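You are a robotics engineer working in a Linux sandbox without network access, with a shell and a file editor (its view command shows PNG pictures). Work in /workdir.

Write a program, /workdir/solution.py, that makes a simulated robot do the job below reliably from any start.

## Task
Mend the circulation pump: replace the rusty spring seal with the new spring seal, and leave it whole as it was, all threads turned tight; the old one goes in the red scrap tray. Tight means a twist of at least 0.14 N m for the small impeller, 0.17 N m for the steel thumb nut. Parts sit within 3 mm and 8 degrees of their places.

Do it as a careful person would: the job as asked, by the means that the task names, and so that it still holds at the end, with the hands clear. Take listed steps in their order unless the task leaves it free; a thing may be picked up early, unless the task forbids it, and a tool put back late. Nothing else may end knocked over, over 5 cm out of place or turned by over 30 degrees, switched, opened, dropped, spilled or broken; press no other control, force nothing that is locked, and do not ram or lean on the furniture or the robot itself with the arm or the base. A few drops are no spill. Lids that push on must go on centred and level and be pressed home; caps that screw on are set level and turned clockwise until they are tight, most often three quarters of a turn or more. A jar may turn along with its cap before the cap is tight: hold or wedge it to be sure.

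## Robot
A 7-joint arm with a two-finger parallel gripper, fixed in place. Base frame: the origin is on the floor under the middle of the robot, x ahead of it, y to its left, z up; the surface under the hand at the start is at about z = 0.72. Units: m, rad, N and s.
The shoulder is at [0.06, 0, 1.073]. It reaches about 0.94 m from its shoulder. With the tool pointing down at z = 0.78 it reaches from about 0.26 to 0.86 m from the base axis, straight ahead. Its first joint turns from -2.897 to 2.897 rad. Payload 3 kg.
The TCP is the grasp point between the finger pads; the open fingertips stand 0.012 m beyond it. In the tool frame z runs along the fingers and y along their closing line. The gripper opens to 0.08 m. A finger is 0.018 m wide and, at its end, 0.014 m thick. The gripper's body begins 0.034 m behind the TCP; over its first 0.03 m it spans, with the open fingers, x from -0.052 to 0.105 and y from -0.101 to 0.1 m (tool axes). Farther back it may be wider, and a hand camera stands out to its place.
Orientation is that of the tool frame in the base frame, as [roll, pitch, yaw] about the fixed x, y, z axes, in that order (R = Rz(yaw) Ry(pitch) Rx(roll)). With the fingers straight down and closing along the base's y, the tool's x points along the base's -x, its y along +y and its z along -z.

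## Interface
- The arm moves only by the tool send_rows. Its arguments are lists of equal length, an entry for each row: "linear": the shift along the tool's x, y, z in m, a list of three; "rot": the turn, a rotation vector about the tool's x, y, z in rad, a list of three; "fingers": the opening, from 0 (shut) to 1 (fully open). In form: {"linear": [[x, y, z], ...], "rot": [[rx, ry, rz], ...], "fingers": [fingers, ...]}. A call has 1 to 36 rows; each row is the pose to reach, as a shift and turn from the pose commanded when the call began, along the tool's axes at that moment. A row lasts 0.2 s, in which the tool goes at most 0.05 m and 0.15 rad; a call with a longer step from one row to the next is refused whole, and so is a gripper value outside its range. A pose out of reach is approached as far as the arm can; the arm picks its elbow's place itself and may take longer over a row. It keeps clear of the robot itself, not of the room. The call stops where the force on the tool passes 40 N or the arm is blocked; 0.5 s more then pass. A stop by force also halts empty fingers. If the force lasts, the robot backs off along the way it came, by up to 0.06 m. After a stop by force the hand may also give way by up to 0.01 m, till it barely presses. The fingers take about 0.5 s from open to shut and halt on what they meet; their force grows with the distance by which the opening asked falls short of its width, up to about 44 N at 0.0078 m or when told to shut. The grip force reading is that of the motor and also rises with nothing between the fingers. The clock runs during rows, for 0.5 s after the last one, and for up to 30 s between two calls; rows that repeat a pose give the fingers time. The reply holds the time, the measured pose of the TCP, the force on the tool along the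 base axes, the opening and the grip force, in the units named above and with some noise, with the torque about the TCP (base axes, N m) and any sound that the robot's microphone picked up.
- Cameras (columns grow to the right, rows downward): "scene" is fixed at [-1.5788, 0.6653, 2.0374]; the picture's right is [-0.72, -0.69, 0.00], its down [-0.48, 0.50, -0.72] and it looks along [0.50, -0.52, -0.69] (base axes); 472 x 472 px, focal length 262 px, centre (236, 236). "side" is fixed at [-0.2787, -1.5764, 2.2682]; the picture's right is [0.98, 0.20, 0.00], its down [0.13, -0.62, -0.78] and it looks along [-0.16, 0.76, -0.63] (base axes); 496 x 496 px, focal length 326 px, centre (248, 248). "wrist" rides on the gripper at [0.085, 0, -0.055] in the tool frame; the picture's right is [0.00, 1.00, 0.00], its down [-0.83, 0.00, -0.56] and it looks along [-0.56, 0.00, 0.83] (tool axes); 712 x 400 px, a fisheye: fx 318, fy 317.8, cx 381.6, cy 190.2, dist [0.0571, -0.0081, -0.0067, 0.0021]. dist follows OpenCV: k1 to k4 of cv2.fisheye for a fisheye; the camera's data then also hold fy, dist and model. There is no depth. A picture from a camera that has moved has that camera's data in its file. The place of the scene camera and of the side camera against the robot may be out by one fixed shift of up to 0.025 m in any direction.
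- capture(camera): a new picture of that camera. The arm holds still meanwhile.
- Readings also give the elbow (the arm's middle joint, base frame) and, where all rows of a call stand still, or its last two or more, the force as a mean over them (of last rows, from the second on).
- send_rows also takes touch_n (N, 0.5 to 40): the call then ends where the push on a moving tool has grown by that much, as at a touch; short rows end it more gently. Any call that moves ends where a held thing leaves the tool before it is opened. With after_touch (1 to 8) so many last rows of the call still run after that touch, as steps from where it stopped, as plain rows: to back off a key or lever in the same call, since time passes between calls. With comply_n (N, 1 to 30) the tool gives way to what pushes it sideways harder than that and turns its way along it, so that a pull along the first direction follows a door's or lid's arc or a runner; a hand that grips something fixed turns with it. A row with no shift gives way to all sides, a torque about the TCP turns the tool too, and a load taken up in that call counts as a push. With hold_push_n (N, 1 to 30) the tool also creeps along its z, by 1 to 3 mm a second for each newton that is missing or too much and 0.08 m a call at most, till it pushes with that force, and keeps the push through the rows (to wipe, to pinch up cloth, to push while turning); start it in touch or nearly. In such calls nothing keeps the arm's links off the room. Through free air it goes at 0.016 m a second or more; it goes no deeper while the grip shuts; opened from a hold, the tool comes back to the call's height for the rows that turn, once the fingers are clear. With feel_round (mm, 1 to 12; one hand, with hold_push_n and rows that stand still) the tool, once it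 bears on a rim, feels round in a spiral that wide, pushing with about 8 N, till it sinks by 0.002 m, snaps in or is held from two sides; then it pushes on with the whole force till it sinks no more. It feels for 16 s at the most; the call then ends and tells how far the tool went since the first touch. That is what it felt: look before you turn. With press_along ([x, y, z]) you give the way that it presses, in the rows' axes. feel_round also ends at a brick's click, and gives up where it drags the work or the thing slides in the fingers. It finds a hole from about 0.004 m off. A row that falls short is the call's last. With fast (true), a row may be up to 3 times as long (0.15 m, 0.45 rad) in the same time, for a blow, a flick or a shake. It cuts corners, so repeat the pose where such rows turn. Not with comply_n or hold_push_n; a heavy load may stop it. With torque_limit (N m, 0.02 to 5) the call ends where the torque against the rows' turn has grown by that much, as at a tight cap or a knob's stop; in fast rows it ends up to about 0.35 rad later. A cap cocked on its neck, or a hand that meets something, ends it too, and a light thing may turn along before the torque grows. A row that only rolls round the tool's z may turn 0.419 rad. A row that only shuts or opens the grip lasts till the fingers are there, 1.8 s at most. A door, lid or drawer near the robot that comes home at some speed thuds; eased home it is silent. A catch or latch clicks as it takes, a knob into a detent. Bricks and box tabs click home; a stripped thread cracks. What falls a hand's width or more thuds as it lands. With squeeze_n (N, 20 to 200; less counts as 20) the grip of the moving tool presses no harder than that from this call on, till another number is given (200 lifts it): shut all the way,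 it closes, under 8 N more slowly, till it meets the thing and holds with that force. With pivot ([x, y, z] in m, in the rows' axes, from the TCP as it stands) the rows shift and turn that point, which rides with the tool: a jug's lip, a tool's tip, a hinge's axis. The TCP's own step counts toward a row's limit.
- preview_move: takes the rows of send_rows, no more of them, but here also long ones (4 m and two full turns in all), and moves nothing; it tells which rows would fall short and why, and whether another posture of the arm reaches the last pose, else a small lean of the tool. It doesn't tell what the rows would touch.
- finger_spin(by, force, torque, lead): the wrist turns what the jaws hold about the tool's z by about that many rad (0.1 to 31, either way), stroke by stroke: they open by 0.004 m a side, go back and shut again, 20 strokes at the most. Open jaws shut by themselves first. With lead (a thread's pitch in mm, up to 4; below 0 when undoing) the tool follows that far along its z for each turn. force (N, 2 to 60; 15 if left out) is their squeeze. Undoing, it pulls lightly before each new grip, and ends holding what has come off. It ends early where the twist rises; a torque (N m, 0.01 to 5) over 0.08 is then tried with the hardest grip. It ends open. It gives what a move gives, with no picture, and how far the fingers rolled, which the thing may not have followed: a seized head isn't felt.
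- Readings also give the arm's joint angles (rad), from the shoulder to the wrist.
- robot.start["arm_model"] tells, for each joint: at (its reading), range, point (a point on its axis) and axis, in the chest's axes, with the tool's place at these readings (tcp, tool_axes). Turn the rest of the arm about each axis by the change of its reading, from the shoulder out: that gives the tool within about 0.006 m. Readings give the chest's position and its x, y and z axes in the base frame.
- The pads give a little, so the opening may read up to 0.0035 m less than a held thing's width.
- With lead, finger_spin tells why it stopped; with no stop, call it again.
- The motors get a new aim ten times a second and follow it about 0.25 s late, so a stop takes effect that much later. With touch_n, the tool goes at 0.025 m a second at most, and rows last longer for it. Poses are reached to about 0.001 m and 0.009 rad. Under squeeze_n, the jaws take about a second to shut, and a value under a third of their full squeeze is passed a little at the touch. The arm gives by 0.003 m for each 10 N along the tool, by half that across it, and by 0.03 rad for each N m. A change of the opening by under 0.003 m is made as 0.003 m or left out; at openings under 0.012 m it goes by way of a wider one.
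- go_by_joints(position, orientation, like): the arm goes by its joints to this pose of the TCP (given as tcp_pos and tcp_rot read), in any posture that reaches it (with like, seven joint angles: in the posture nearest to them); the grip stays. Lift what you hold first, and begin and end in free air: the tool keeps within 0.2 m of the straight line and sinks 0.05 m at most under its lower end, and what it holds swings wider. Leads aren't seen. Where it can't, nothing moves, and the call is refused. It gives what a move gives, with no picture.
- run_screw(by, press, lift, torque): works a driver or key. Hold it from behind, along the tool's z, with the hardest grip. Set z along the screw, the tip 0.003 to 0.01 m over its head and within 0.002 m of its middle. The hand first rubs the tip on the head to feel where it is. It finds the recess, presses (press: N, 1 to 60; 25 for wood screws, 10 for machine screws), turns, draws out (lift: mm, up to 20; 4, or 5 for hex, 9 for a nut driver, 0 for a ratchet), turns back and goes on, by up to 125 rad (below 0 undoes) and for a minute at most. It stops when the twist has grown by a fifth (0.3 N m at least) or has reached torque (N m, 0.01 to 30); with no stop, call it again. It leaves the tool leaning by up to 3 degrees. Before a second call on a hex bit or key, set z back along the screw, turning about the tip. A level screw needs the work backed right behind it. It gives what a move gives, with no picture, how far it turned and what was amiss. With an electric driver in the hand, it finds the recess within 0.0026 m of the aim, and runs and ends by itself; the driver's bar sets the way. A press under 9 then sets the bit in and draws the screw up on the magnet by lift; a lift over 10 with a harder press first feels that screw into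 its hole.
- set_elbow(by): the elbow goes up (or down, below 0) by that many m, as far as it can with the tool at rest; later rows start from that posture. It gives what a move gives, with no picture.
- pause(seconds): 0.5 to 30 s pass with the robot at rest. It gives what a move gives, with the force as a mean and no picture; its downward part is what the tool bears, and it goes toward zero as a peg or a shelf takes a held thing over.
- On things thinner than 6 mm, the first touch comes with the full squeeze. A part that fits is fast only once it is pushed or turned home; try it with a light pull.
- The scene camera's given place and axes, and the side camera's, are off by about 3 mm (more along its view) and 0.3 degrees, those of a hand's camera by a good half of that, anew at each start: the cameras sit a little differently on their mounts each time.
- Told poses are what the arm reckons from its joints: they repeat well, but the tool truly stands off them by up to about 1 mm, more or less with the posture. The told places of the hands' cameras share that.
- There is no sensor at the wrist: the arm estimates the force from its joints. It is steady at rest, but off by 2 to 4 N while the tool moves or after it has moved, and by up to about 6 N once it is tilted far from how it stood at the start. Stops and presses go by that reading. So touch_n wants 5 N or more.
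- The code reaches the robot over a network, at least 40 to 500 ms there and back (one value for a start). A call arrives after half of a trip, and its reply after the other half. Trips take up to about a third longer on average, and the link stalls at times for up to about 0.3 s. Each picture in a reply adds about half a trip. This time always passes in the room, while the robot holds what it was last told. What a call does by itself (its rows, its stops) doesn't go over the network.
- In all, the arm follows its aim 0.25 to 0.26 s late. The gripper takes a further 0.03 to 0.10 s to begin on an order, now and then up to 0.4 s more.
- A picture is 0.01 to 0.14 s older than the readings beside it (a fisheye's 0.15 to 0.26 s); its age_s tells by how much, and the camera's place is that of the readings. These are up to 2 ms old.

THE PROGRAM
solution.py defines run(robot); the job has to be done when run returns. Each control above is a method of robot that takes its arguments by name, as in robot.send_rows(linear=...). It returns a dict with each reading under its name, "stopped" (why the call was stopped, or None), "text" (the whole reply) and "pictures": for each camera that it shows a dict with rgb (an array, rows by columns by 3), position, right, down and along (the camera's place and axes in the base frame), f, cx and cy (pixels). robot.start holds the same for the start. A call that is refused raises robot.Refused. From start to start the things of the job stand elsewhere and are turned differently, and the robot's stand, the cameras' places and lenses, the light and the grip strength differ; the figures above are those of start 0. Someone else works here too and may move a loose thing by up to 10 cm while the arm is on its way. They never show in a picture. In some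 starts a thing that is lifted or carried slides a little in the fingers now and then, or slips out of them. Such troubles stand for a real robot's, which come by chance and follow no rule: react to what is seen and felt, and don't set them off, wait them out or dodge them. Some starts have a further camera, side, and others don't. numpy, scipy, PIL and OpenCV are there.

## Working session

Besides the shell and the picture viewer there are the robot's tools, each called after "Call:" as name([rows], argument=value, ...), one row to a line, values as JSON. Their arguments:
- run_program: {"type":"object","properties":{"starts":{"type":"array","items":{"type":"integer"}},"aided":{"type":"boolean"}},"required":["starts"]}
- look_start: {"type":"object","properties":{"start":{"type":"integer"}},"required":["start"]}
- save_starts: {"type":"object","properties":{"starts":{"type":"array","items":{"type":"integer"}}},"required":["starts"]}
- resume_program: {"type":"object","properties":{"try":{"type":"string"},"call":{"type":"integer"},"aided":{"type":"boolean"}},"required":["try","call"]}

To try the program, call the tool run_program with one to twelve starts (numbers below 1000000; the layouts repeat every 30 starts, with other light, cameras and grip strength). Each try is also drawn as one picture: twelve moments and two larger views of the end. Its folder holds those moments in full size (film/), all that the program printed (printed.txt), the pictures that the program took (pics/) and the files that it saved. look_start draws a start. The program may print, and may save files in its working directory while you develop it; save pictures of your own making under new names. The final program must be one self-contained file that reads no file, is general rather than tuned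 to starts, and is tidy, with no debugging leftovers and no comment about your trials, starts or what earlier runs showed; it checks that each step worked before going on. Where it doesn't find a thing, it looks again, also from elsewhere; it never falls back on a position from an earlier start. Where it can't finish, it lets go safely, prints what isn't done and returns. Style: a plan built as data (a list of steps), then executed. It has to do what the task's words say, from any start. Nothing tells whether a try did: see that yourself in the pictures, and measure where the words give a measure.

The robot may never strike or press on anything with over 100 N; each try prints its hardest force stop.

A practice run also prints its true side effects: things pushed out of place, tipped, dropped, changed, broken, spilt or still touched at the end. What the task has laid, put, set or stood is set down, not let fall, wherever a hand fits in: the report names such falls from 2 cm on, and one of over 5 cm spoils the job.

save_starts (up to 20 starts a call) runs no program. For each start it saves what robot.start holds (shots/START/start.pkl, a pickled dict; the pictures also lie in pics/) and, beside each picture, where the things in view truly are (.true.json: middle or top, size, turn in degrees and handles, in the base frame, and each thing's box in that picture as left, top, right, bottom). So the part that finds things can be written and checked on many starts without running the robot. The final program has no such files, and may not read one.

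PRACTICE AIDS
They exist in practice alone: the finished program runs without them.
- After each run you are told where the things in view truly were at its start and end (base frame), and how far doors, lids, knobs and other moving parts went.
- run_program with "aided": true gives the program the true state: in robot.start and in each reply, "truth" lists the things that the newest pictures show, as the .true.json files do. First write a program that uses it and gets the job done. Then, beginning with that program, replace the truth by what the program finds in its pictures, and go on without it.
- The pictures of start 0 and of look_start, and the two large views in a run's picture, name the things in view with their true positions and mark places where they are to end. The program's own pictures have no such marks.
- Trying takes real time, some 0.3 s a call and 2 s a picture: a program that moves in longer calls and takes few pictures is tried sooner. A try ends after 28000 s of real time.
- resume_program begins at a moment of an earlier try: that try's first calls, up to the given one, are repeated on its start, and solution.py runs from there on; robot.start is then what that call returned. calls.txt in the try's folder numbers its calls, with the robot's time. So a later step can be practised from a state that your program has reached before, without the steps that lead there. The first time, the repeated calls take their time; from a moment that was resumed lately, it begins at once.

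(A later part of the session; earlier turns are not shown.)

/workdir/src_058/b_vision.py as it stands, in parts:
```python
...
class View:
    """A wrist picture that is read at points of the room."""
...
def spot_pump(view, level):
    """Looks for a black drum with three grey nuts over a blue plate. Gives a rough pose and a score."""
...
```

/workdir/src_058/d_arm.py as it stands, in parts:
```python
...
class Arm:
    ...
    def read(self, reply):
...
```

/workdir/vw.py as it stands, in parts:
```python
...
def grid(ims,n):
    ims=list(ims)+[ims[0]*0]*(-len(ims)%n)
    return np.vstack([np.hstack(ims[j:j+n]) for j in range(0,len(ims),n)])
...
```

View /workdir/v/sheet.png

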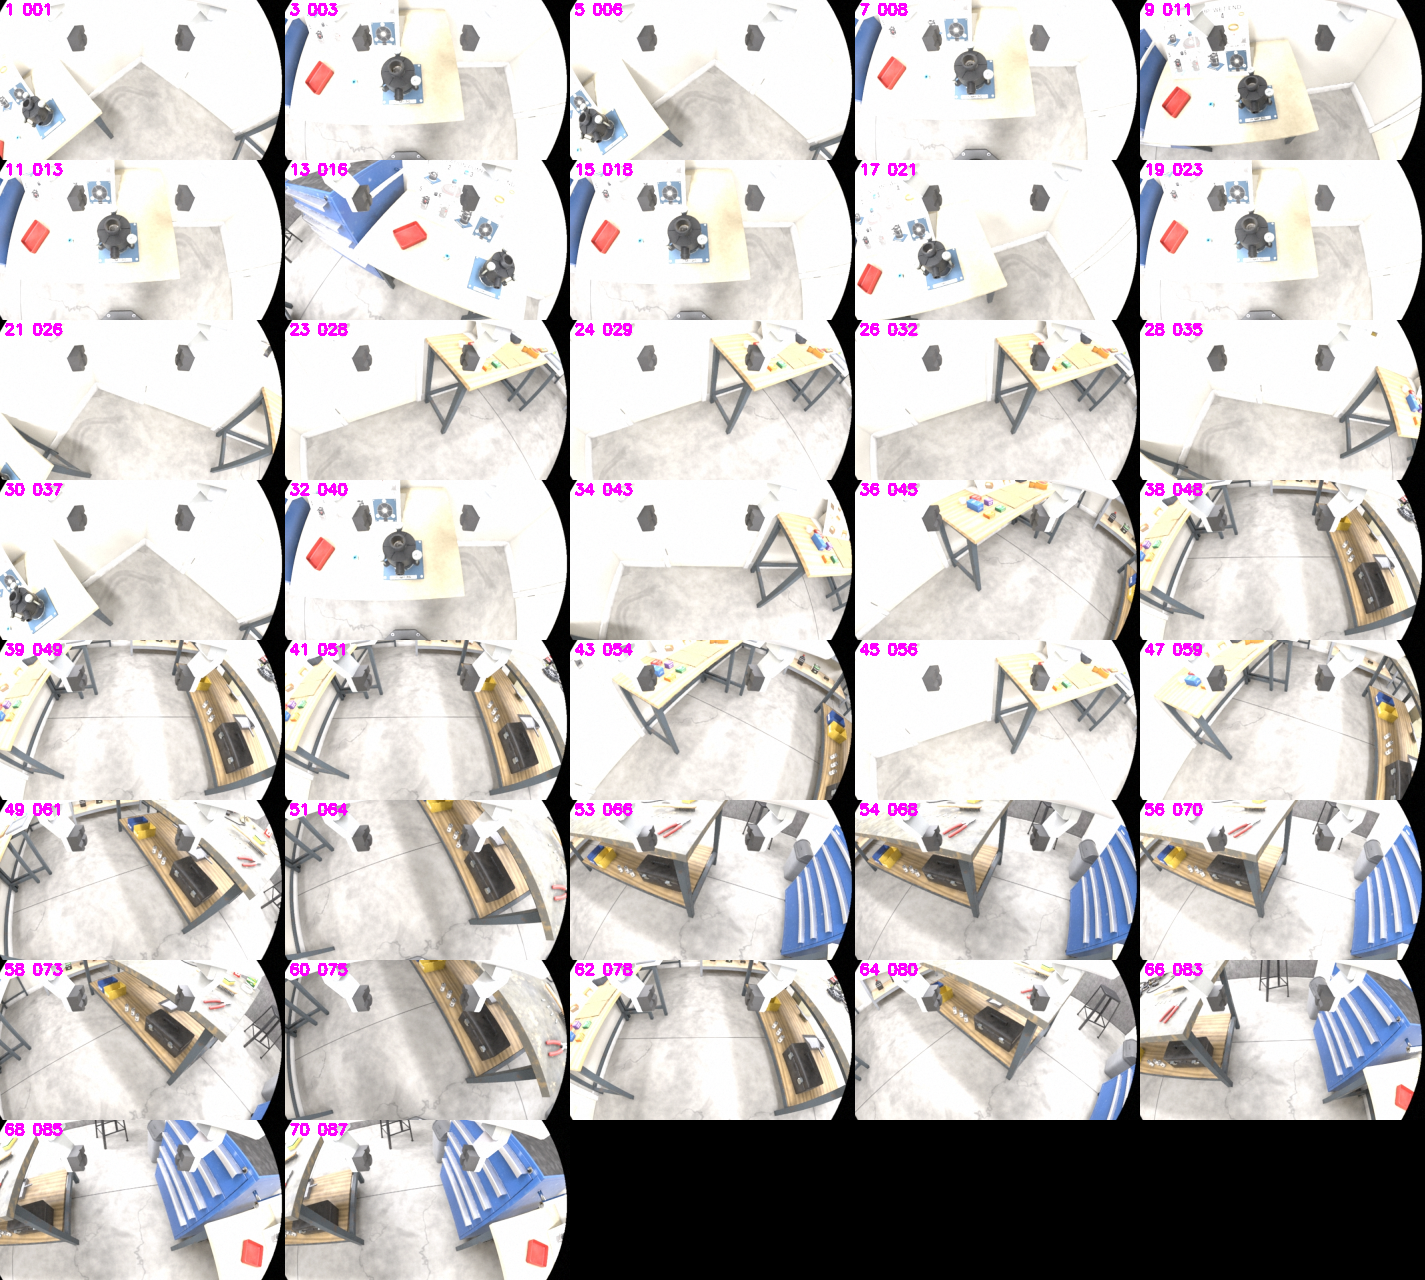

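View /workdir/runs/062_start220/pics/008_wrist.png

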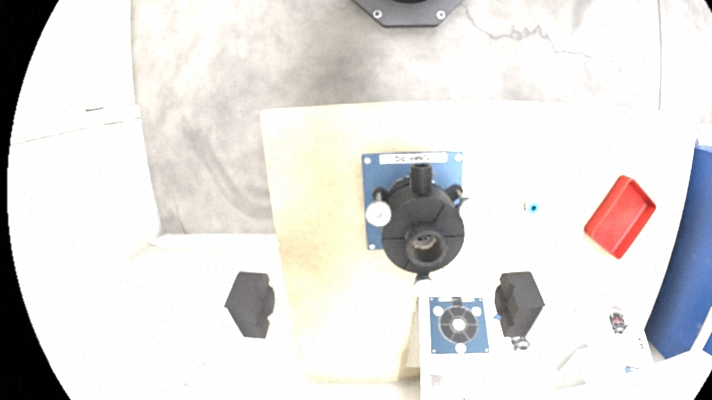

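```bash
cd /workdir && python3 - <<'EOF'
import glob,cv2,numpy as np,re
res={}
for d in sorted(glob.glob('runs/*_start*')):
    s=int(d.split('start')[1]); f=sorted(glob.glob(d+'/pics/*_wrist.png'))
    if len(f)<4 or not f[1].endswith('001_wrist.png'): continue
    a=cv2.imread(f[2])[60:300,230:520].reshape(-1,3)
    res[s]=(np.median(a,0)[::-1].tolist(), float((a.min(1)>=250).mean()), float((a.max(1)>=250).mean()), d)
o=sorted(res.items(), key=lambda kv:-np.mean(kv[1][0]))
print(len(o))
for k,v in o[:14]+o[-6:]: print(k,v)
EOF
cat src/c_bench.py; ls shots | wc -l; cat runs/062_start220/pics/008_wrist.json
```

```text
208
220 ([253.0, 251.0, 223.0], 0.2797413793103448, 0.6220545977011495, 'runs/062_start220')
89 ([175.0, 169.0, 158.0], 0.0016522988505747126, 0.04387931034482759, 'runs/030_start89')
42 ([172.0, 160.0, 136.0], 1.4367816091954022e-05, 0.0009339080459770115, 'runs/050_start42')
91 ([172.0, 162.0, 133.0], 0.01663793103448276, 0.14719827586206896, 'runs/034_start91')
63 ([170.0, 159.0, 133.0], 0.0032614942528735634, 0.023936781609195403, 'runs/024_start63')
77 ([159.0, 158.0, 144.0], 1.4367816091954022e-05, 0.00014367816091954023, 'runs/026_start77')
3 ([169.0, 156.0, 129.0], 0.004224137931034482, 0.08408045977011494, 'runs/019_start3')
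150 ([164.0, 155.0, 134.0], 8.620689655172413e-05, 0.006379310344827587, 'runs/052_start150')
41 ([170.0, 156.0, 126.0], 0.0003160919540229885, 0.060086206896551725, 'runs/023_start41')
47 ([162.0, 155.0, 135.0], 2.8735632183908045e-05, 0.0007471264367816092, 'runs/050_start47')
65 ([161.0, 154.0, 136.0], 0.0, 1.4367816091954022e-05, 'runs/024_start65')
109 ([164.0, 156.0, 131.0], 0.0, 0.0, 'runs/032_start109')
207 ([155.0, 156.0, 139.0], 0.0010488505747126436, 0.0037643678160919542, 'runs/059_start207')
181 ([167.0, 152.0, 126.0], 0.002658045977011494, 0.09479885057471264, 'runs/057_start181')
156 ([115.0, 111.0, 96.0], 0.0, 0.0, 'runs/054_start156')
13 ([115.0, 110.0, 91.0], 0.0, 0.0, 'runs/019_start13')
49 ([120.0, 106.0, 89.0], 0.0, 0.0, 'runs/051_start49')
101 ([117.0, 108.0, 89.0], 0.0, 0.0, 'runs/027_start101')
88 ([115.0, 104.0, 90.0], 0.0, 0.0, 'runs/030_start88')
186 ([102.0, 92.0, 81.0], 0.0, 0.0, 'runs/057_start186')
# ---------------------------------------------------------------- the bench

class Bench:
    """The table top in the pump's frame, and what stands on it."""
    CELL, CORNER, SIZE = 0.003, np.array([-0.4, -0.8, 0.0]), (310, 534)
    SURE = 0.5  # the score of a sighting that can be relied on

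    def __init__(self, pump, views):
        self.pump, self.level = pump, pump[2]
        self.flat = self.CORNER + self.CELL * np.stack([*np.indices(self.SIZE), np.zeros(self.SIZE)], -1)
        self.cells = placed(pump, self.flat)
        self.parts, self.tray = [], None
        self.learn_colour(views[0])
        self.chart(views)

    def learn_colour(self, view):
        """The table is the yellowest large surface round the jig."""
        near = self.cells[(abs(apart(self.cells, self.pump) - 0.15) < 0.05)]
        colours = view.colours(near)[view.sees(near)]
        colours = colours[colours[:, 1] < np.median(colours[:, 1]) + 0.25]
        self.colour = np.median(colours[colours[:, 2] <= np.percentile(colours[:, 2], 60)], axis=0)

    def tints(self, view, points):
        """The colours at these points against the table's, allowing for the view's exposure."""
        near = self.cells[::5, ::5][apart(self.cells[::5, ::5], view.tcp) < 0.3]
        tints = view.colours(near)[view.sees(near)] - self.colour
        bare = tints[(abs(tints[:, 1:]) < 0.06).all(1), 0]
        return view.colours(points) - self.colour - [np.median(bare) if len(bare) > 20 else 0, 0, 0]

    def chart(self, views):
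        """Maps the table's outline, the slope of the leaflet behind it and the cabinet at its left end."""
        bare, red = np.zeros((2, *self.SIZE), bool)
        for view in views:
            light, redness, blue = np.moveaxis(self.tints(view, self.cells), -1, 0)
            seen = view.sees(self.cells)
            bare |= seen & (light > -0.9) & (abs(redness - 0.04) < 0.11) & (-0.22 < blue) & (blue < 0.06)
            red |= seen & (redness > 0.12)
        labels = ndimage.label(ndimage.binary_opening(bare | red, iterations=2))[0]
        radius = apart(self.cells, self.pump)
        table = labels == np.argmax(np.bincount(labels[(radius < 0.2) & (labels > 0)], minlength=1))
        table |= self.on_plate(self.cells, 0.02)
        table = ndimage.binary_fill_holes(ndimage.binary_closing(table, np.ones((7, 7))))
        depth = self.flat[..., 0]
        behind = np.where(~table & (np.cumsum(table, 0) > 20), depth, np.inf).min(0)
        behind = ndimage.minimum_filter1d(np.where(behind > 0, behind, np.inf), 7)
        self.span = np.percentile(self.flat[table & bare & (depth < behind)][:, 1], [0.5, 99.5])
        beyond = self.flat[..., 1] - self.span[1]
        self.top = table & (depth < behind) & (beyond < 0.01)
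        self.rim_gap = ndimage.distance_transform_edt(self.top) * self.CELL
        self.backdrop = np.clip((depth - behind + 0.005) / np.tan(np.radians(22)), 0, 0.3)
        self.backdrop = np.maximum(self.backdrop, np.select([beyond > 0.02, beyond > -0.025], [0.27, 0.17]))

    def lookup(self, chart, points):
        index = np.rint((local(self.pump, points) - self.CORNER)[..., :2] / self.CELL).astype(int)
        return chart[np.clip(index[..., 0], 0, self.SIZE[0] - 1), np.clip(index[..., 1], 0, self.SIZE[1] - 1)]

    def in_tray(self, points, margin=0.0):
        if self.tray is None:
            return np.zeros(np.shape(points)[:-1], bool)
        return (abs(local(self.tray, points)[..., :2]) < TRAY_HALF + margin).all(-1)

    def on_plate(self, points, margin=0.0):
        return (abs(local(self.pump, points)[..., :2]) < PLATE_HALF + margin).all(-1)

    def support(self, points):
        """The height on which a loose part would stand at these points."""
        return self.level + np.where(self.on_plate(points), PLATE_TOP, TRAY_FLOOR * self.in_tray(points))

    def foot(self, part):
        """The point of the ground under the middle of a loose part."""
        middle = placed(part.pose, part.kind.height / 2 * UP)
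        return np.array([*middle[:2], self.support(middle)]) if tipped(part.pose) else part.pose[:3]

    def loose(self):
        return [part for part in self.parts if not part.fitted and part.pose is not None]

    def solids(self, without=None):
        return [(JIG, self.pump)] + [(part.kind.shape, part.pose) for part in self.parts
                                     if part is not without and part.pose is not None]

    def heights(self, margins, without=None):
        """The height of everything, with a layer for each margin by which things are grown."""
        heights = self.support(self.cells) - self.level + self.backdrop
        heights[self.in_tray(self.cells) & ~self.in_tray(self.cells, -0.006)] = TRAY_RIM
        for shape, pose in self.solids(without):
            near = apart(self.cells, pose) < 0.085
            cells, tops = self.cells[near], heights[near]
            for drum in shape:
                inside = apart(cells, placed(pose, [drum.x, drum.y, 0])) < drum.radius + self.CELL / 2
                tops[inside] = np.maximum(tops[inside], pose[2] + drum.top - self.level)
            heights[near] = tops
        layers = []
        for margin in margins:
            disc = cv2.getStructuringElement(cv2.MORPH_ELLIPSE, (2 * round(margin / self.CELL) + 1,) * 2)
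            layers.append(cv2.dilate(heights + margin * (heights > 0.02), disc))
        return self.level + np.stack(layers, -1)

    def clearance(self, heights, tcps, axes, points):
        """For each pose of the tool and each layer of heights, how far the given points stand over it."""
        room = tcps[:, None] + points @ np.swapaxes(axes, -1, -2)
        return (room[..., 2:] - self.lookup(heights, room)).min(1)

    def free_spots(self, part, shoulder):
        """Places on the table for a part. Those cost least that are near, roomy and far from the edges."""
        cells, gap, radius = self.cells[::4, ::4], self.rim_gap[::4, ::4], part.kind.footprint
        free = (gap > radius + 0.012) & ~self.in_tray(cells, radius + 0.01)
        free &= ~self.on_plate(cells, radius + 0.008)

        def short(distances, wanted):
            return np.maximum(wanted - distances, 0)

        costs = 0.6 * apart(cells, part.home) + 8 * short(gap, 0.09) + 8 * short(apart(cells, self.pump), 0.145)
        costs += 4 * short(0.68, apart(cells, shoulder))
        # The way there should not lead over the pump or the tray.
        way = part.home[:3] + np.linspace(0, 1, 40)[:, None, None, None] * (cells - part.home[:3])
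        costs += 12 * short(apart(way, self.pump).min(0), 0.055)
        costs += self.in_tray(way, 0.01).mean(0) * apart(cells, part.home)
        if part.kind is HOUSING:
            costs += 4 * short(apart(cells, self.tray), 0.16)
        for other in self.parts:
            pose = other.spot if other.fitted else other.pose
            if other is not part and pose is not None:
                touching, kinds = radius + other.kind.footprint, (part.kind, other.kind)
                free &= other.fitted | (apart(cells, pose) > touching + 0.012)
                # The housing is in the palm's way, but it is back on the pump when the nuts are fetched.
                in_the_way = HOUSING in kinds and NUT not in kinds
                costs += 4 * short(apart(cells, pose), 0.18 if in_the_way else touching + 0.04)
        return cells[free], costs[free]

    def tray_spots(self):
        """Places on the tray's floor; the middle costs least."""
        spots = floor_grid([0, 0], 0.02, 0.01, TRAY_FLOOR).reshape(-1, 3)
        return placed(self.tray, spots), 3 * apart(spots, [0, 0])

    def find_tray(self, view):
        """Updates the tray's pose if the view shows the whole of it."""
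        outlines = []
        for height in (0.002, TRAY_RIM):
            points = self.cells + height * UP
            red = view.sees(points) & (self.tints(view, points)[..., 1] > 0.45) & (self.backdrop < 0.2)
            labels, count = ndimage.label(ndimage.binary_closing(red, iterations=2))
            if not count:
                return False
            blob = self.cells[labels == 1 + np.argmax(np.bincount(labels.ravel())[1:])]
            outlines.append(cv2.convexHull(np.float32(1000 * blob[:, :2])))
        area, common = cv2.intersectConvexConvex(*outlines)
        if area < 0.75 * 4e6 * TRAY_HALF.prod():
            return False
        centre, size, angle = cv2.minAreaRect(common)
        if abs(np.sort(size)[::-1] / 1000 - 2 * TRAY_HALF).max() > 0.012:
            return False
        self.tray = np.array([*np.divide(centre, 1000), self.level, np.radians(angle + 90 * (size[1] > size[0]))])
        return True

    def likeness(self, view, kind, points):
        """How well the colours at these points suit a kind of part, from 0 to 1."""
        low, high = np.transpose(kind.tint)
        tints = self.tints(view, points)
        return ramp(np.minimum(tints - low, high - tints) / [0.2, 0.04, 0.04], -0.5, 0.5).min(-1)

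    def in_sight(self, view, points, without):
        seen = view.sees(points)
        for shape, pose in (*self.solids(without), *view.carried):
            if max(drum.top for drum in shape) + pose[2] > self.level + 0.04:
                seen &= ~hidden(points, view.eye, shape, pose)
        return seen

    def align(self, view, kind, pose, reach):
        """Fits the outline of a part that stands near this pose. Gives its pose and how well it matches."""
        pose, edges = fit(view, kind.shape, pose, reach)
        if kind.keyed:
            pose, edges = fit(view, kind.shape, self.face_about(view, kind, pose), 0.003, "xyw")
        return pose, edges

    def match(self, view, kind, foot):
        """Gives the pose of a part that stands near this foot by its outline and its colour, and a score."""
        inner, outer, height = kind.face
        pose, edges = self.align(view, kind, [*foot, 0], 0.003 + outer / 5)
        face = pose[:3] + circle((inner + outer) / 2) + height * UP
        shown = view.sees(face) & ~hidden(face + 0.001 * UP, view.eye, kind.shape, pose)
        colour = self.likeness(view, kind, face)[shown].sum() / max(shown.sum(), 1)
        return (pose, edges + 0.3 * colour) if edges > 0.4 and colour > 0.4 else (None, 0.0)

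    def match_fallen(self, view, kind, foot):
        """The same for a part that may lie any way, judged by its edges and its patch of colour."""
        ray = foot + kind.height * UP - view.eye
        ground = floor_grid(view.eye + ray * (foot - view.eye)[2] / ray[2], 0.03, 0.001, foot[2])
        ground = ground[view.sees(ground)]
        like = self.likeness(view, kind, ground)

        def best_of(guesses):
            best = None, 0.0
            for guess, reach in product(guesses, (0.004, 0.012)):
                pose, edges = fit_fallen(view, kind.shape, guess, reach)
                covered = hidden(ground, view.eye, kind.shape, pose)
                score = edges + like[covered].sum() / (covered.sum() + like[~covered].sum() + 1)
                if edges > 0.3 and score > best[1]:
                    best = pose, score
            return best

        upright = best_of([[*foot, 0]])
        inverted = best_of([[*(foot + kind.height * UP), 0, np.pi]] if kind.one_way else [])
        on_side = best_of([[*(foot + kind.width / 2 * UP - kind.height / 2 * heading(yaw)), yaw, np.pi / 2]
                           for yaw in np.radians(np.arange(0, 360, 15))])
        # A simpler outline fits more easily, so it has to win by a margin.
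        standing = upright if upright[1] > inverted[1] + 0.2 else inverted
        best = standing if standing[1] > on_side[1] + 0.11 else on_side
        return best if best[1] > 0.98 else self.match(view, kind, foot)

    def face_about(self, view, kind, pose):
        """Turns a pose so that the lugs and the outlet of the part fall on its colour."""
        body = [drum for drum in kind.shape if not drum.x]
        lugs = np.array([(drum.x + dx, drum.y + dy, drum.top) for drum in kind.shape if drum.x
                         for dx, dy in ((0.006, 0), (-0.006, 0), (0, 0.006), (0, -0.006))])
        poses = [np.array([*pose[:3], yaw]) for yaw in np.radians(np.arange(-180, 180, 2.0))]
        points = np.array([placed(turned, lugs) for turned in poses])
        ground = view.eye + (points - view.eye) * ((pose[2] - view.eye[2]) / (points - view.eye)[..., 2:])
        telling = view.sees(points) & ~hidden(ground, view.eye, body, pose)
        score = np.where(telling, self.likeness(view, kind, points), 0.6).mean(1)
        return poses[np.argmax(ndimage.uniform_filter1d(score, 3, mode="wrap"))]

    def doubtful(self, part, points):
        """Where a sighting is never sure: the jig's plate, the floor and other parts may pass for a part."""
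        doubt = self.on_plate(points, 0.006) | (self.lookup(self.rim_gap, points) < 0.007)
        for other in self.loose():
            if other is not part:
                doubt |= apart(points, other.pose) < other.kind.footprint + 0.005
        return doubt

    def find(self, view, part, centre, radius, least=SURE):
        """Looks for a loose part within a radius of a centre and updates its pose. Gives a score, or 0."""
        kind, cell = part.kind, 0.002
        inner, outer, height = kind.face
        points = floor_grid(centre, radius + outer + 0.02, cell, self.level)
        feet = points + (self.support(points) - self.level)[..., None] * UP
        like = self.likeness(view, kind, feet + height * UP) * self.in_sight(view, feet + height * UP, part)
        score = ring_mean(like, inner, outer, cell) - 0.7 * ring_mean(like, outer + 0.012, outer + 0.018, cell)
        score *= (apart(points, centre) < radius) & (apart(points, self.pump) > JIG[0].radius + 0.004)
        score *= self.lookup(ndimage.binary_dilation(self.top, iterations=3), points)
        score *= np.where(self.doubtful(part, points), 0.5, 1)
        for other in self.parts:
            if other is not part and other.pose is not None and other.kind is kind:
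                score *= apart(points, other.pose) > kind.footprint + 0.005
        match, best = self.match_fallen if part.fallen and kind.tumbles else self.match, least
        for pose, rating in [match(view, kind, feet[peak]) for peak in peaks(score, 9, 6) if score[peak] > 0.25]:
            if rating and self.doubtful(part, placed(pose, kind.height / 2 * UP)):
                rating /= 4
            if rating > best:
                part.pose, best = pose, rating
        return best if best > least else 0.0

    def follow(self, view, part):
        """Finds a part again where it was. A lying one may mirror the table, so its outline has to do."""
        kind, pose = part.kind, part.pose
        if self.find(view, part, pose, 0.012, least=0.0):
            return True
        if not lying(pose):
            return False
        guesses = pose, [*placed(pose, kind.height * UP), pose[3] + np.pi, pose[4]]
        pose, edges = max((fit_fallen(view, kind.shape, guess, 0.006) for guess in guesses), key=lambda one: one[1])
        if edges > 0.45:
            part.pose = pose
        return edges > 0.45

    def review(self, view):
        """Brings the tray and the loose parts up to date. Gives the parts that the view shows."""
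        self.find_tray(view)
        loose = [part for part in self.loose() if apart(part.pose, view.tcp) < 0.25
                 and self.in_sight(view, part.pose[None, :3] + part.kind.height * UP, part)[0]]
        shown = [part for part in loose if self.follow(view, part)]
        return shown + [part for part in loose if part not in shown and self.find(view, part, part.pose, 0.125)]
30
{"position": [0.4077, 0.2524, 1.1475], "right": [-0.6794, 0.7337, 0.001], "down": [0.7022, 0.6499, 0.2908], "along": [0.2126, 0.1983, -0.9568], "f": 318.0, "cx": 381.6, "cy": 190.2, "fy": 317.8, "dist": [0.0571, -0.0081, -0.0067, 0.0021], "model": "fisheye", "age_s": 0.227}
```

View /workdir/runs/062_start220/film.png

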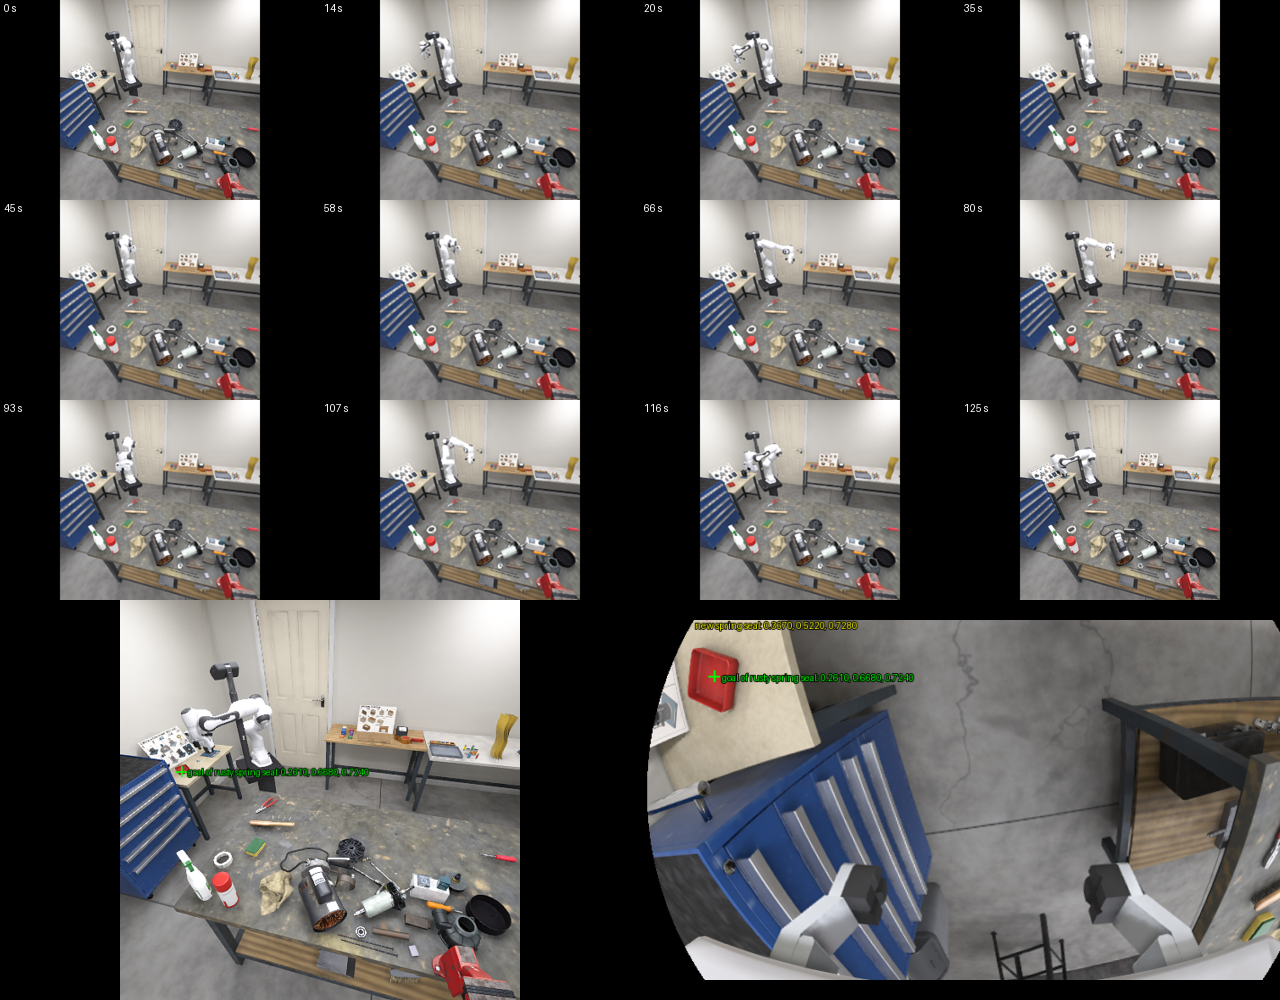

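Call:
save_starts(starts=[220,5000,5001,5002,5003,5004,5005,5006,5007,5008,5009,5010,5011,5012,5013,5014,5015,5016,5017,5018])

```text
shots/220: start.pkl, pics/000_scene.true.json, pics/000_wrist.true.json, pics/000_side.true.json
shots/5000: start.pkl, pics/000_scene.true.json, pics/000_wrist.true.json, pics/000_side.true.json
shots/5001: start.pkl, pics/000_scene.true.json, pics/000_wrist.true.json, pics/000_side.true.json
shots/5002: start.pkl, pics/000_scene.true.json, pics/000_wrist.true.json, pics/000_side.true.json
shots/5003: start.pkl, pics/000_scene.true.json, pics/000_wrist.true.json, pics/000_side.true.json
shots/5004: start.pkl, pics/000_scene.true.json, pics/000_wrist.true.json, pics/000_side.true.json
shots/5005: start.pkl, pics/000_scene.true.json, pics/000_wrist.true.json, pics/000_side.true.json
shots/5006: start.pkl, pics/000_scene.true.json, pics/000_wrist.true.json, pics/000_side.true.json
shots/5007: start.pkl, pics/000_scene.true.json, pics/000_wrist.true.json, pics/000_side.true.json
shots/5008: start.pkl, pics/000_scene.true.json, pics/000_wrist.true.json, pics/000_side.true.json
shots/5009: start.pkl, pics/000_scene.true.json, pics/000_wrist.true.json, pics/000_side.true.json
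shots/5010: start.pkl, pics/000_scene.true.json, pics/000_wrist.true.json, pics/000_side.true.json
shots/5011: start.pkl, pics/000_scene.true.json, pics/000_wrist.true.json, pics/000_side.true.json
shots/5012: start.pkl, pics/000_scene.true.json, pics/000_wrist.true.json, pics/000_side.true.json
shots/5013: start.pkl, pics/000_scene.true.json, pics/000_wrist.true.json, pics/000_side.true.json
shots/5014: start.pkl, pics/000_scene.true.json, pics/000_wrist.true.json, pics/000_side.true.json
shots/5015: start.pkl, pics/000_scene.true.json, pics/000_wrist.true.json, pics/000_side.true.json
shots/5016: start.pkl, pics/000_scene.true.json, pics/000_wrist.true.json, pics/000_side.true.json
shots/5017: start.pkl, pics/000_scene.true.json, pics/000_wrist.true.json, pics/000_side.true.json
shots/5018: start.pkl, pics/000_scene.true.json, pics/000_wrist.true.json, pics/000_side.true.json
```

```bash
cd /workdir && python3 - <<'EOF'
import glob,cv2,numpy as np,vw
ims=[]
for f in ['runs/062_start220/pics/000_wrist.png','shots/220/pics/000_wrist.png']+sorted(glob.glob('shots/50??/pics/000_wrist.png')):
    a=cv2.imread(f); 
    if a is None: print('none',f); continue
    print(f, np.median(a[40:320,150:612].reshape(-1,3),0), round(float((a.max(2)>=250).mean()),3), int(a.mean()))
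    ims.append(cv2.resize(a,None,fx=.33,fy=.33,interpolation=cv2.INTER_AREA))
cv2.imwrite('v/exp.png',vw.grid(ims,6))
EOF
```

```text
runs/062_start220/pics/000_wrist.png [252. 253. 254.] 0.734 230
shots/220/pics/000_wrist.png [252. 253. 254.] 0.734 230
shots/5000/pics/000_wrist.png [114. 120. 122.] 0.0 126
shots/5001/pics/000_wrist.png [145. 168. 180.] 0.037 154
shots/5002/pics/000_wrist.png [107. 115. 118.] 0.0 128
shots/5003/pics/000_wrist.png [137. 157. 173.] 0.046 146
shots/5004/pics/000_wrist.png [131. 147. 158.] 0.094 157
shots/5005/pics/000_wrist.png [126. 134. 136.] 0.008 133
shots/5006/pics/000_wrist.png [124. 139. 143.] 0.02 135
shots/5007/pics/000_wrist.png [153. 163. 171.] 0.132 156
shots/5008/pics/000_wrist.png [127. 146. 153.] 0.039 144
shots/5009/pics/000_wrist.png [113. 117. 116.] 0.0 116
shots/5010/pics/000_wrist.png [126. 155. 178.] 0.061 148
shots/5011/pics/000_wrist.png [133. 144. 155.] 0.0 135
shots/5012/pics/000_wrist.png [127. 133. 135.] 0.016 138
shots/5013/pics/000_wrist.png [138. 140. 137.] 0.094 152
shots/5014/pics/000_wrist.png [110. 126. 141.] 0.0 129
shots/5015/pics/000_wrist.png [114. 121. 126.] 0.0 130
shots/5016/pics/000_wrist.png [118. 132. 141.] 0.0 132
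shots/5017/pics/000_wrist.png [145. 155. 165.] 0.059 154
shots/5018/pics/000_wrist.png [138. 154. 162.] 0.051 149
```

View /workdir/v/exp.png

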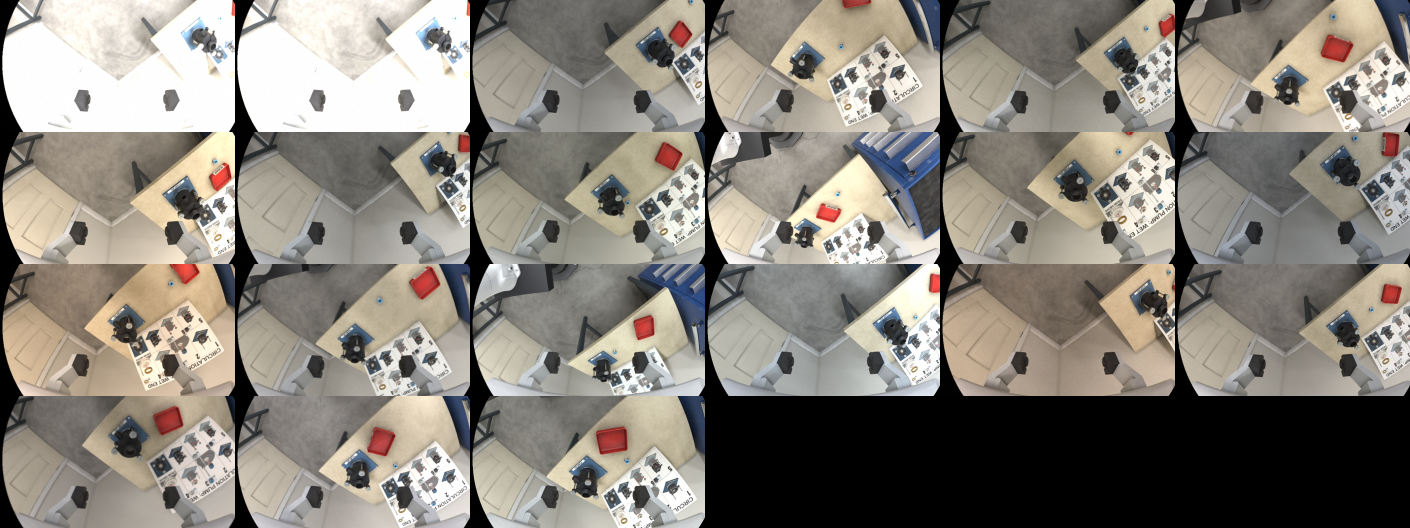

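```bash
cd /workdir && cat t_common.py | head -60; cat layouts.txt | head -40; cat > t56.py <<'EOF'
import sys,json,glob,cv2,numpy as np
from PIL import Image
exec(''.join(open(f).read() for f in sorted(glob.glob('src/[a-e]_*.py'))))
def load(f,opening=0.08):
    p=json.load(open(f[:-4]+'.json')); p['rgb']=np.array(Image.open(f).convert('RGB'))
    right,down,along=(np.array(p[k]) for k in('right','down','along'))
    y=right; x=-0.83*down-0.56*along; z=-0.56*down+0.83*along
    axes=np.c_[x,y,z]/np.linalg.norm(np.c_[x,y,z],axis=0)
    return View(p,np.array(p['position'])-axes@[0.085,0,-0.055],axes,opening,np.zeros(6))
if __name__=='__main__':
  for f in sorted(glob.glob('runs/062_start220/pics/*_wrist.png'))[1:20]:
    p,s=spot_pump(load(f),0.72); print(f[-13:],None if p is None else (p[:2].round(3),np.degrees(p[3]).round()),round(s,3))
EOF
python3 t56.py; sed -n 140,200p src/a_model.py
```

```text
import glob, pickle, numpy as np, cv2, time
import vw
src=''.join(open(f).read() for f in sorted(glob.glob('src/[a-y]_*.py')))
exec(compile(src,'main','exec'),globals())
def mk(p, mount=np.zeros(6)):
    if isinstance(p,str): p=vw.load(p)
    v=View(p,np.array(p['tcp_pos']),Rotation.from_euler('xyz',p['tcp_rot']).as_matrix(),p.get('width',0.08),np.array(mount)); v.truth=p.get('truth'); return v
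def draw(v,shape,pose,half=60,scale=4,g=0.6,txt=''):
    pts,_,_=outline(v,shape,np.array(pose,float)); c=v.pixels(np.array(pose[:3])+UP*max(d.top for d in shape)/2); x0,y0=int(c[0])-half,int(c[1])-half
    x0=int(np.clip(x0,-390,700)); y0=int(np.clip(y0,-390,390))
    im=cv2.copyMakeBorder(np.ascontiguousarray(v.picture['rgb'][:,:,::-1]),400,400,400,400,0)[y0+400:y0+400+2*half,x0+400:x0+400+2*half]
    im=vw.gamma(cv2.resize(im,(int(2*half*scale),)*2,interpolation=cv2.INTER_CUBIC),g)
    for a,b in (v.pixels(pts)-[x0,y0]+.5)*scale-.5: cv2.circle(im,(int(round(a*8)),int(round(b*8))),7,(0,0,255),-1,cv2.LINE_AA,3)
    im=im[::-1,::-1].copy(); cv2.putText(im,txt,(4,16),0,.5,(255,0,255),2); return im

def lv(run, n, mount=None):
    "the view taken at call n of a run"
    d=pickle.load(open(f'runs/{run}/views.pkl','rb'))[n]
    pic=dict(d['cam']); pic['rgb']=cv2.imread(f'runs/{run}/pics/{n+1:03d}_wrist.png' if False else sorted(glob.glob(f'runs/{run}/pics/*_wrist.png'))[1+sorted(pickle.load(open(f'runs/{run}/views.pkl','rb'))).index(n)])[:,:,::-1]
    v=View(pic,d['tcp'],d['axes'],d['width'],d['mount'] if mount is None else mount); v.truth=d['truth']; return v
def calls(run): return sorted(pickle.load(open(f'runs/{run}/views.pkl','rb')))
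def show(v,s=1,g=.8): return vw.gamma(cv2.resize(np.ascontiguousarray(v.picture['rgb'][::-1,::-1,::-1]),None,fx=s,fy=s),g)
def state(r,index=None):
    st=pickle.load(open(f'runs/{r}/states.pkl','rb')); s=st[max(st) if index is None else index]
    m=Mechanic.__new__(Mechanic); m.mount,m.hold,m.shunned=s["mount"],None,[]; m.arm=Arm.__new__(Arm); vars(m.arm).update(s['arm'])
    b=m.bench=Bench.__new__(Bench); vars(b).update(st[1]['bench']); b.tray=s['bench']['tray']
    b.flat=b.CORNER+b.CELL*np.stack([*np.indices(b.SIZE),np.zeros(b.SIZE)],-1); b.cells=placed(b.pump,b.flat)
    m.parts={n:Part(KINDS[n],**p) for n,p in s['parts'].items()}; b.parts=list(m.parts.values())
    return m

import json
def jv(path, width=0.08, mount=np.zeros(6)):
    "a view from a saved picture and its camera file"
    pic=json.load(open(path.replace('.png','.json'))); pic['rgb']=cv2.imread(path)[:,:,::-1]
    T=np.array([pic[k] for k in('right','down','along')],float)
    C=np.array([[0,1,0],[-0.83,0,-0.56],[-0.56,0,0.83]]); C/=np.linalg.norm(C,axis=1,keepdims=True)
    axes=T.T@C; tcp=np.array(pic['position'])-axes@[0.085,0,-0.055]
    v=View(pic,tcp,axes,width,np.array(mount)); v.truth=None; return v
023_start30 022_start1 022_start2 023_start33 022_start4 023_start35 022_start6 023_start37 023_start38 023_start39 022_start10 023_start41 023_start42 023_start43 022_start14 022_start15 023_start46 023_start47 022_start18 022_start20 019_start21 022_start22 023_start23 019_start25 022_start26 019_start29
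001_wrist.png (array([0.49 , 0.388]), np.float64(36.0)) 0.215
003_wrist.png (array([0.486, 0.382]), np.float64(46.0)) 0.23
006_wrist.png (array([0.474, 0.381]), np.float64(-68.0)) 0.241
008_wrist.png (array([0.473, 0.378]), np.float64(86.0)) 0.151
011_wrist.png (array([0.486, 0.386]), np.float64(46.0)) 0.531
013_wrist.png (array([0.478, 0.38 ]), np.float64(86.0)) 0.16
016_wrist.png (array([0.482, 0.388]), np.float64(48.0)) 0.183
018_wrist.png (array([0.485, 0.382]), np.float64(46.0)) 0.217
021_wrist.png (array([0.486, 0.378]), np.float64(-66.0)) 0.194
023_wrist.png (array([0.476, 0.379]), np.float64(86.0)) 0.16
026_wrist.png (array([0.54 , 0.283]), np.float64(-114.0)) 0.03
028_wrist.png None 0.0
029_wrist.png None 0.0
032_wrist.png None 0.0
035_wrist.png None 0.0
037_wrist.png (array([0.473, 0.381]), np.float64(-68.0)) 0.248
040_wrist.png (array([0.485, 0.384]), np.float64(48.0)) 0.272
043_wrist.png None 0.0
045_wrist.png (array([ 0.15 , -1.027]), np.float64(50.0)) 0.001
    return len(pose) > 4


def lying(pose):
    """On its side, not upside down."""
    return tipped(pose) and pose[4] < 2


def axes_of(pose):
    return Rotation.from_euler("ZY", [pose[3], pose[4] if tipped(pose) else 0]).as_matrix()


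def placed(pose, points):
    """Points of a thing's own frame, in the room."""
    return pose[:3] + np.asarray(points) @ axes_of(pose).T


def local(pose, points):
    """Points of the room, in a thing's own frame."""
    return (np.asarray(points) - pose[:3]) @ axes_of(pose)


def apart(a, b):
    """The level distance between points."""
    return np.linalg.norm(np.asarray(a)[..., :2] - np.asarray(b)[..., :2], axis=-1)


def tool_axes(yaw, tilt=0.0):
    """The tool pointing down, its camera looking towards yaw; tilt swings the fingers that way."""
    angles = np.stack(np.broadcast_arrays(yaw, -np.asarray(tilt)), -1)
    return Rotation.from_euler("ZY", angles).as_matrix() @ np.diag([-1.0, 1.0, -1.0])


def circle(radius, count=24):
    return radius * heading(np.arange(count) * 2 * np.pi / count)


def hand_boxes(opening):
    """The fingers, the palm and the camera as boxes (low corner, high corner) in the tool frame."""
    w = opening / 2
    finger = [((-0.010, w, -0.010), (0.010, w + 0.015, FINGERTIP)),
              ((-0.011, w + 0.004, -0.036), (0.011, w + 0.026, -0.010))]
    mirrored = [((a[0], -b[1], a[2]), (b[0], -a[1], b[2])) for a, b in finger]
    body = [((-0.021, -0.102, -0.075), (0.021, 0.102, -0.034)),
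            ((-0.034, -0.109, -0.130), (0.034, 0.109, -0.075)),
            ((0.000, -0.024, -0.130), (0.110, 0.024, -0.047))]
    return np.array(finger + mirrored + body)


def hand_points(opening):
    """Points all over the hand and the wrist, and where the fingertips pass as they shut, in the tool frame."""
    passed = opening / 2 - np.array([0.003, 0.006, 0.009])
    points = [list(product((-0.008, 0, 0.008), (*passed, *-passed), [FINGERTIP]))]
    for low, high in hand_boxes(opening):
        counts = np.ceil((high - low) / 0.009).astype(int)
        index = np.indices(counts + 1).reshape(3, -1).T
        points.append(low + (high - low) * index[((index == 0) | (index == counts)).any(1)] / counts)
    wrist = [(0.033, 0.046), (0.043, 0.046), *((0.053, back) for back in np.arange(0.046, 0.1, 0.009)),
             *((0.058, back) for back in np.arange(0.1, 0.16, 0.01)),
             *((0.070, back) for back in np.arange(0.16, 0.31, 0.03))]
    return np.concatenate(points + [circle(radius, 48) - back * UP for radius, back in wrist])
```

```bash
cd /workdir && python3 - <<'EOF'
import glob,cv2,numpy as np,vw
a=cv2.imread('runs/062_start220/pics/008_wrist.png'); print('pad',a[300:320,240:260].mean((0,1)),'plate',a[170:185,440:455].mean((0,1)))
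f=sorted(glob.glob('runs/*start190/pics/*_wrist.png'))
b=cv2.imread(f[2]); print(f[2],'pad',b[300:320,240:260].mean((0,1)), b[120:130,280:300].mean((0,1)), a[120:130,280:300].mean((0,1)))
ims=[cv2.resize(np.clip(cv2.imread(x)*1.85,0,255).astype(np.uint8)[::-1,::-1],None,fx=.4,fy=.4,interpolation=cv2.INTER_AREA) for x in f[2:42]]
cv2.imwrite('v/sheet.png',vw.grid(ims,5))
EOF
```

```text
pad [121.3775 121.5075 123.9825] plate [238.97333333 198.43555556 159.57333333]
runs/058_start190/pics/003_wrist.png pad [49.135  47.1225 46.2325] [113.365 129.77  134.665] [250.075 254.02  254.045]
```

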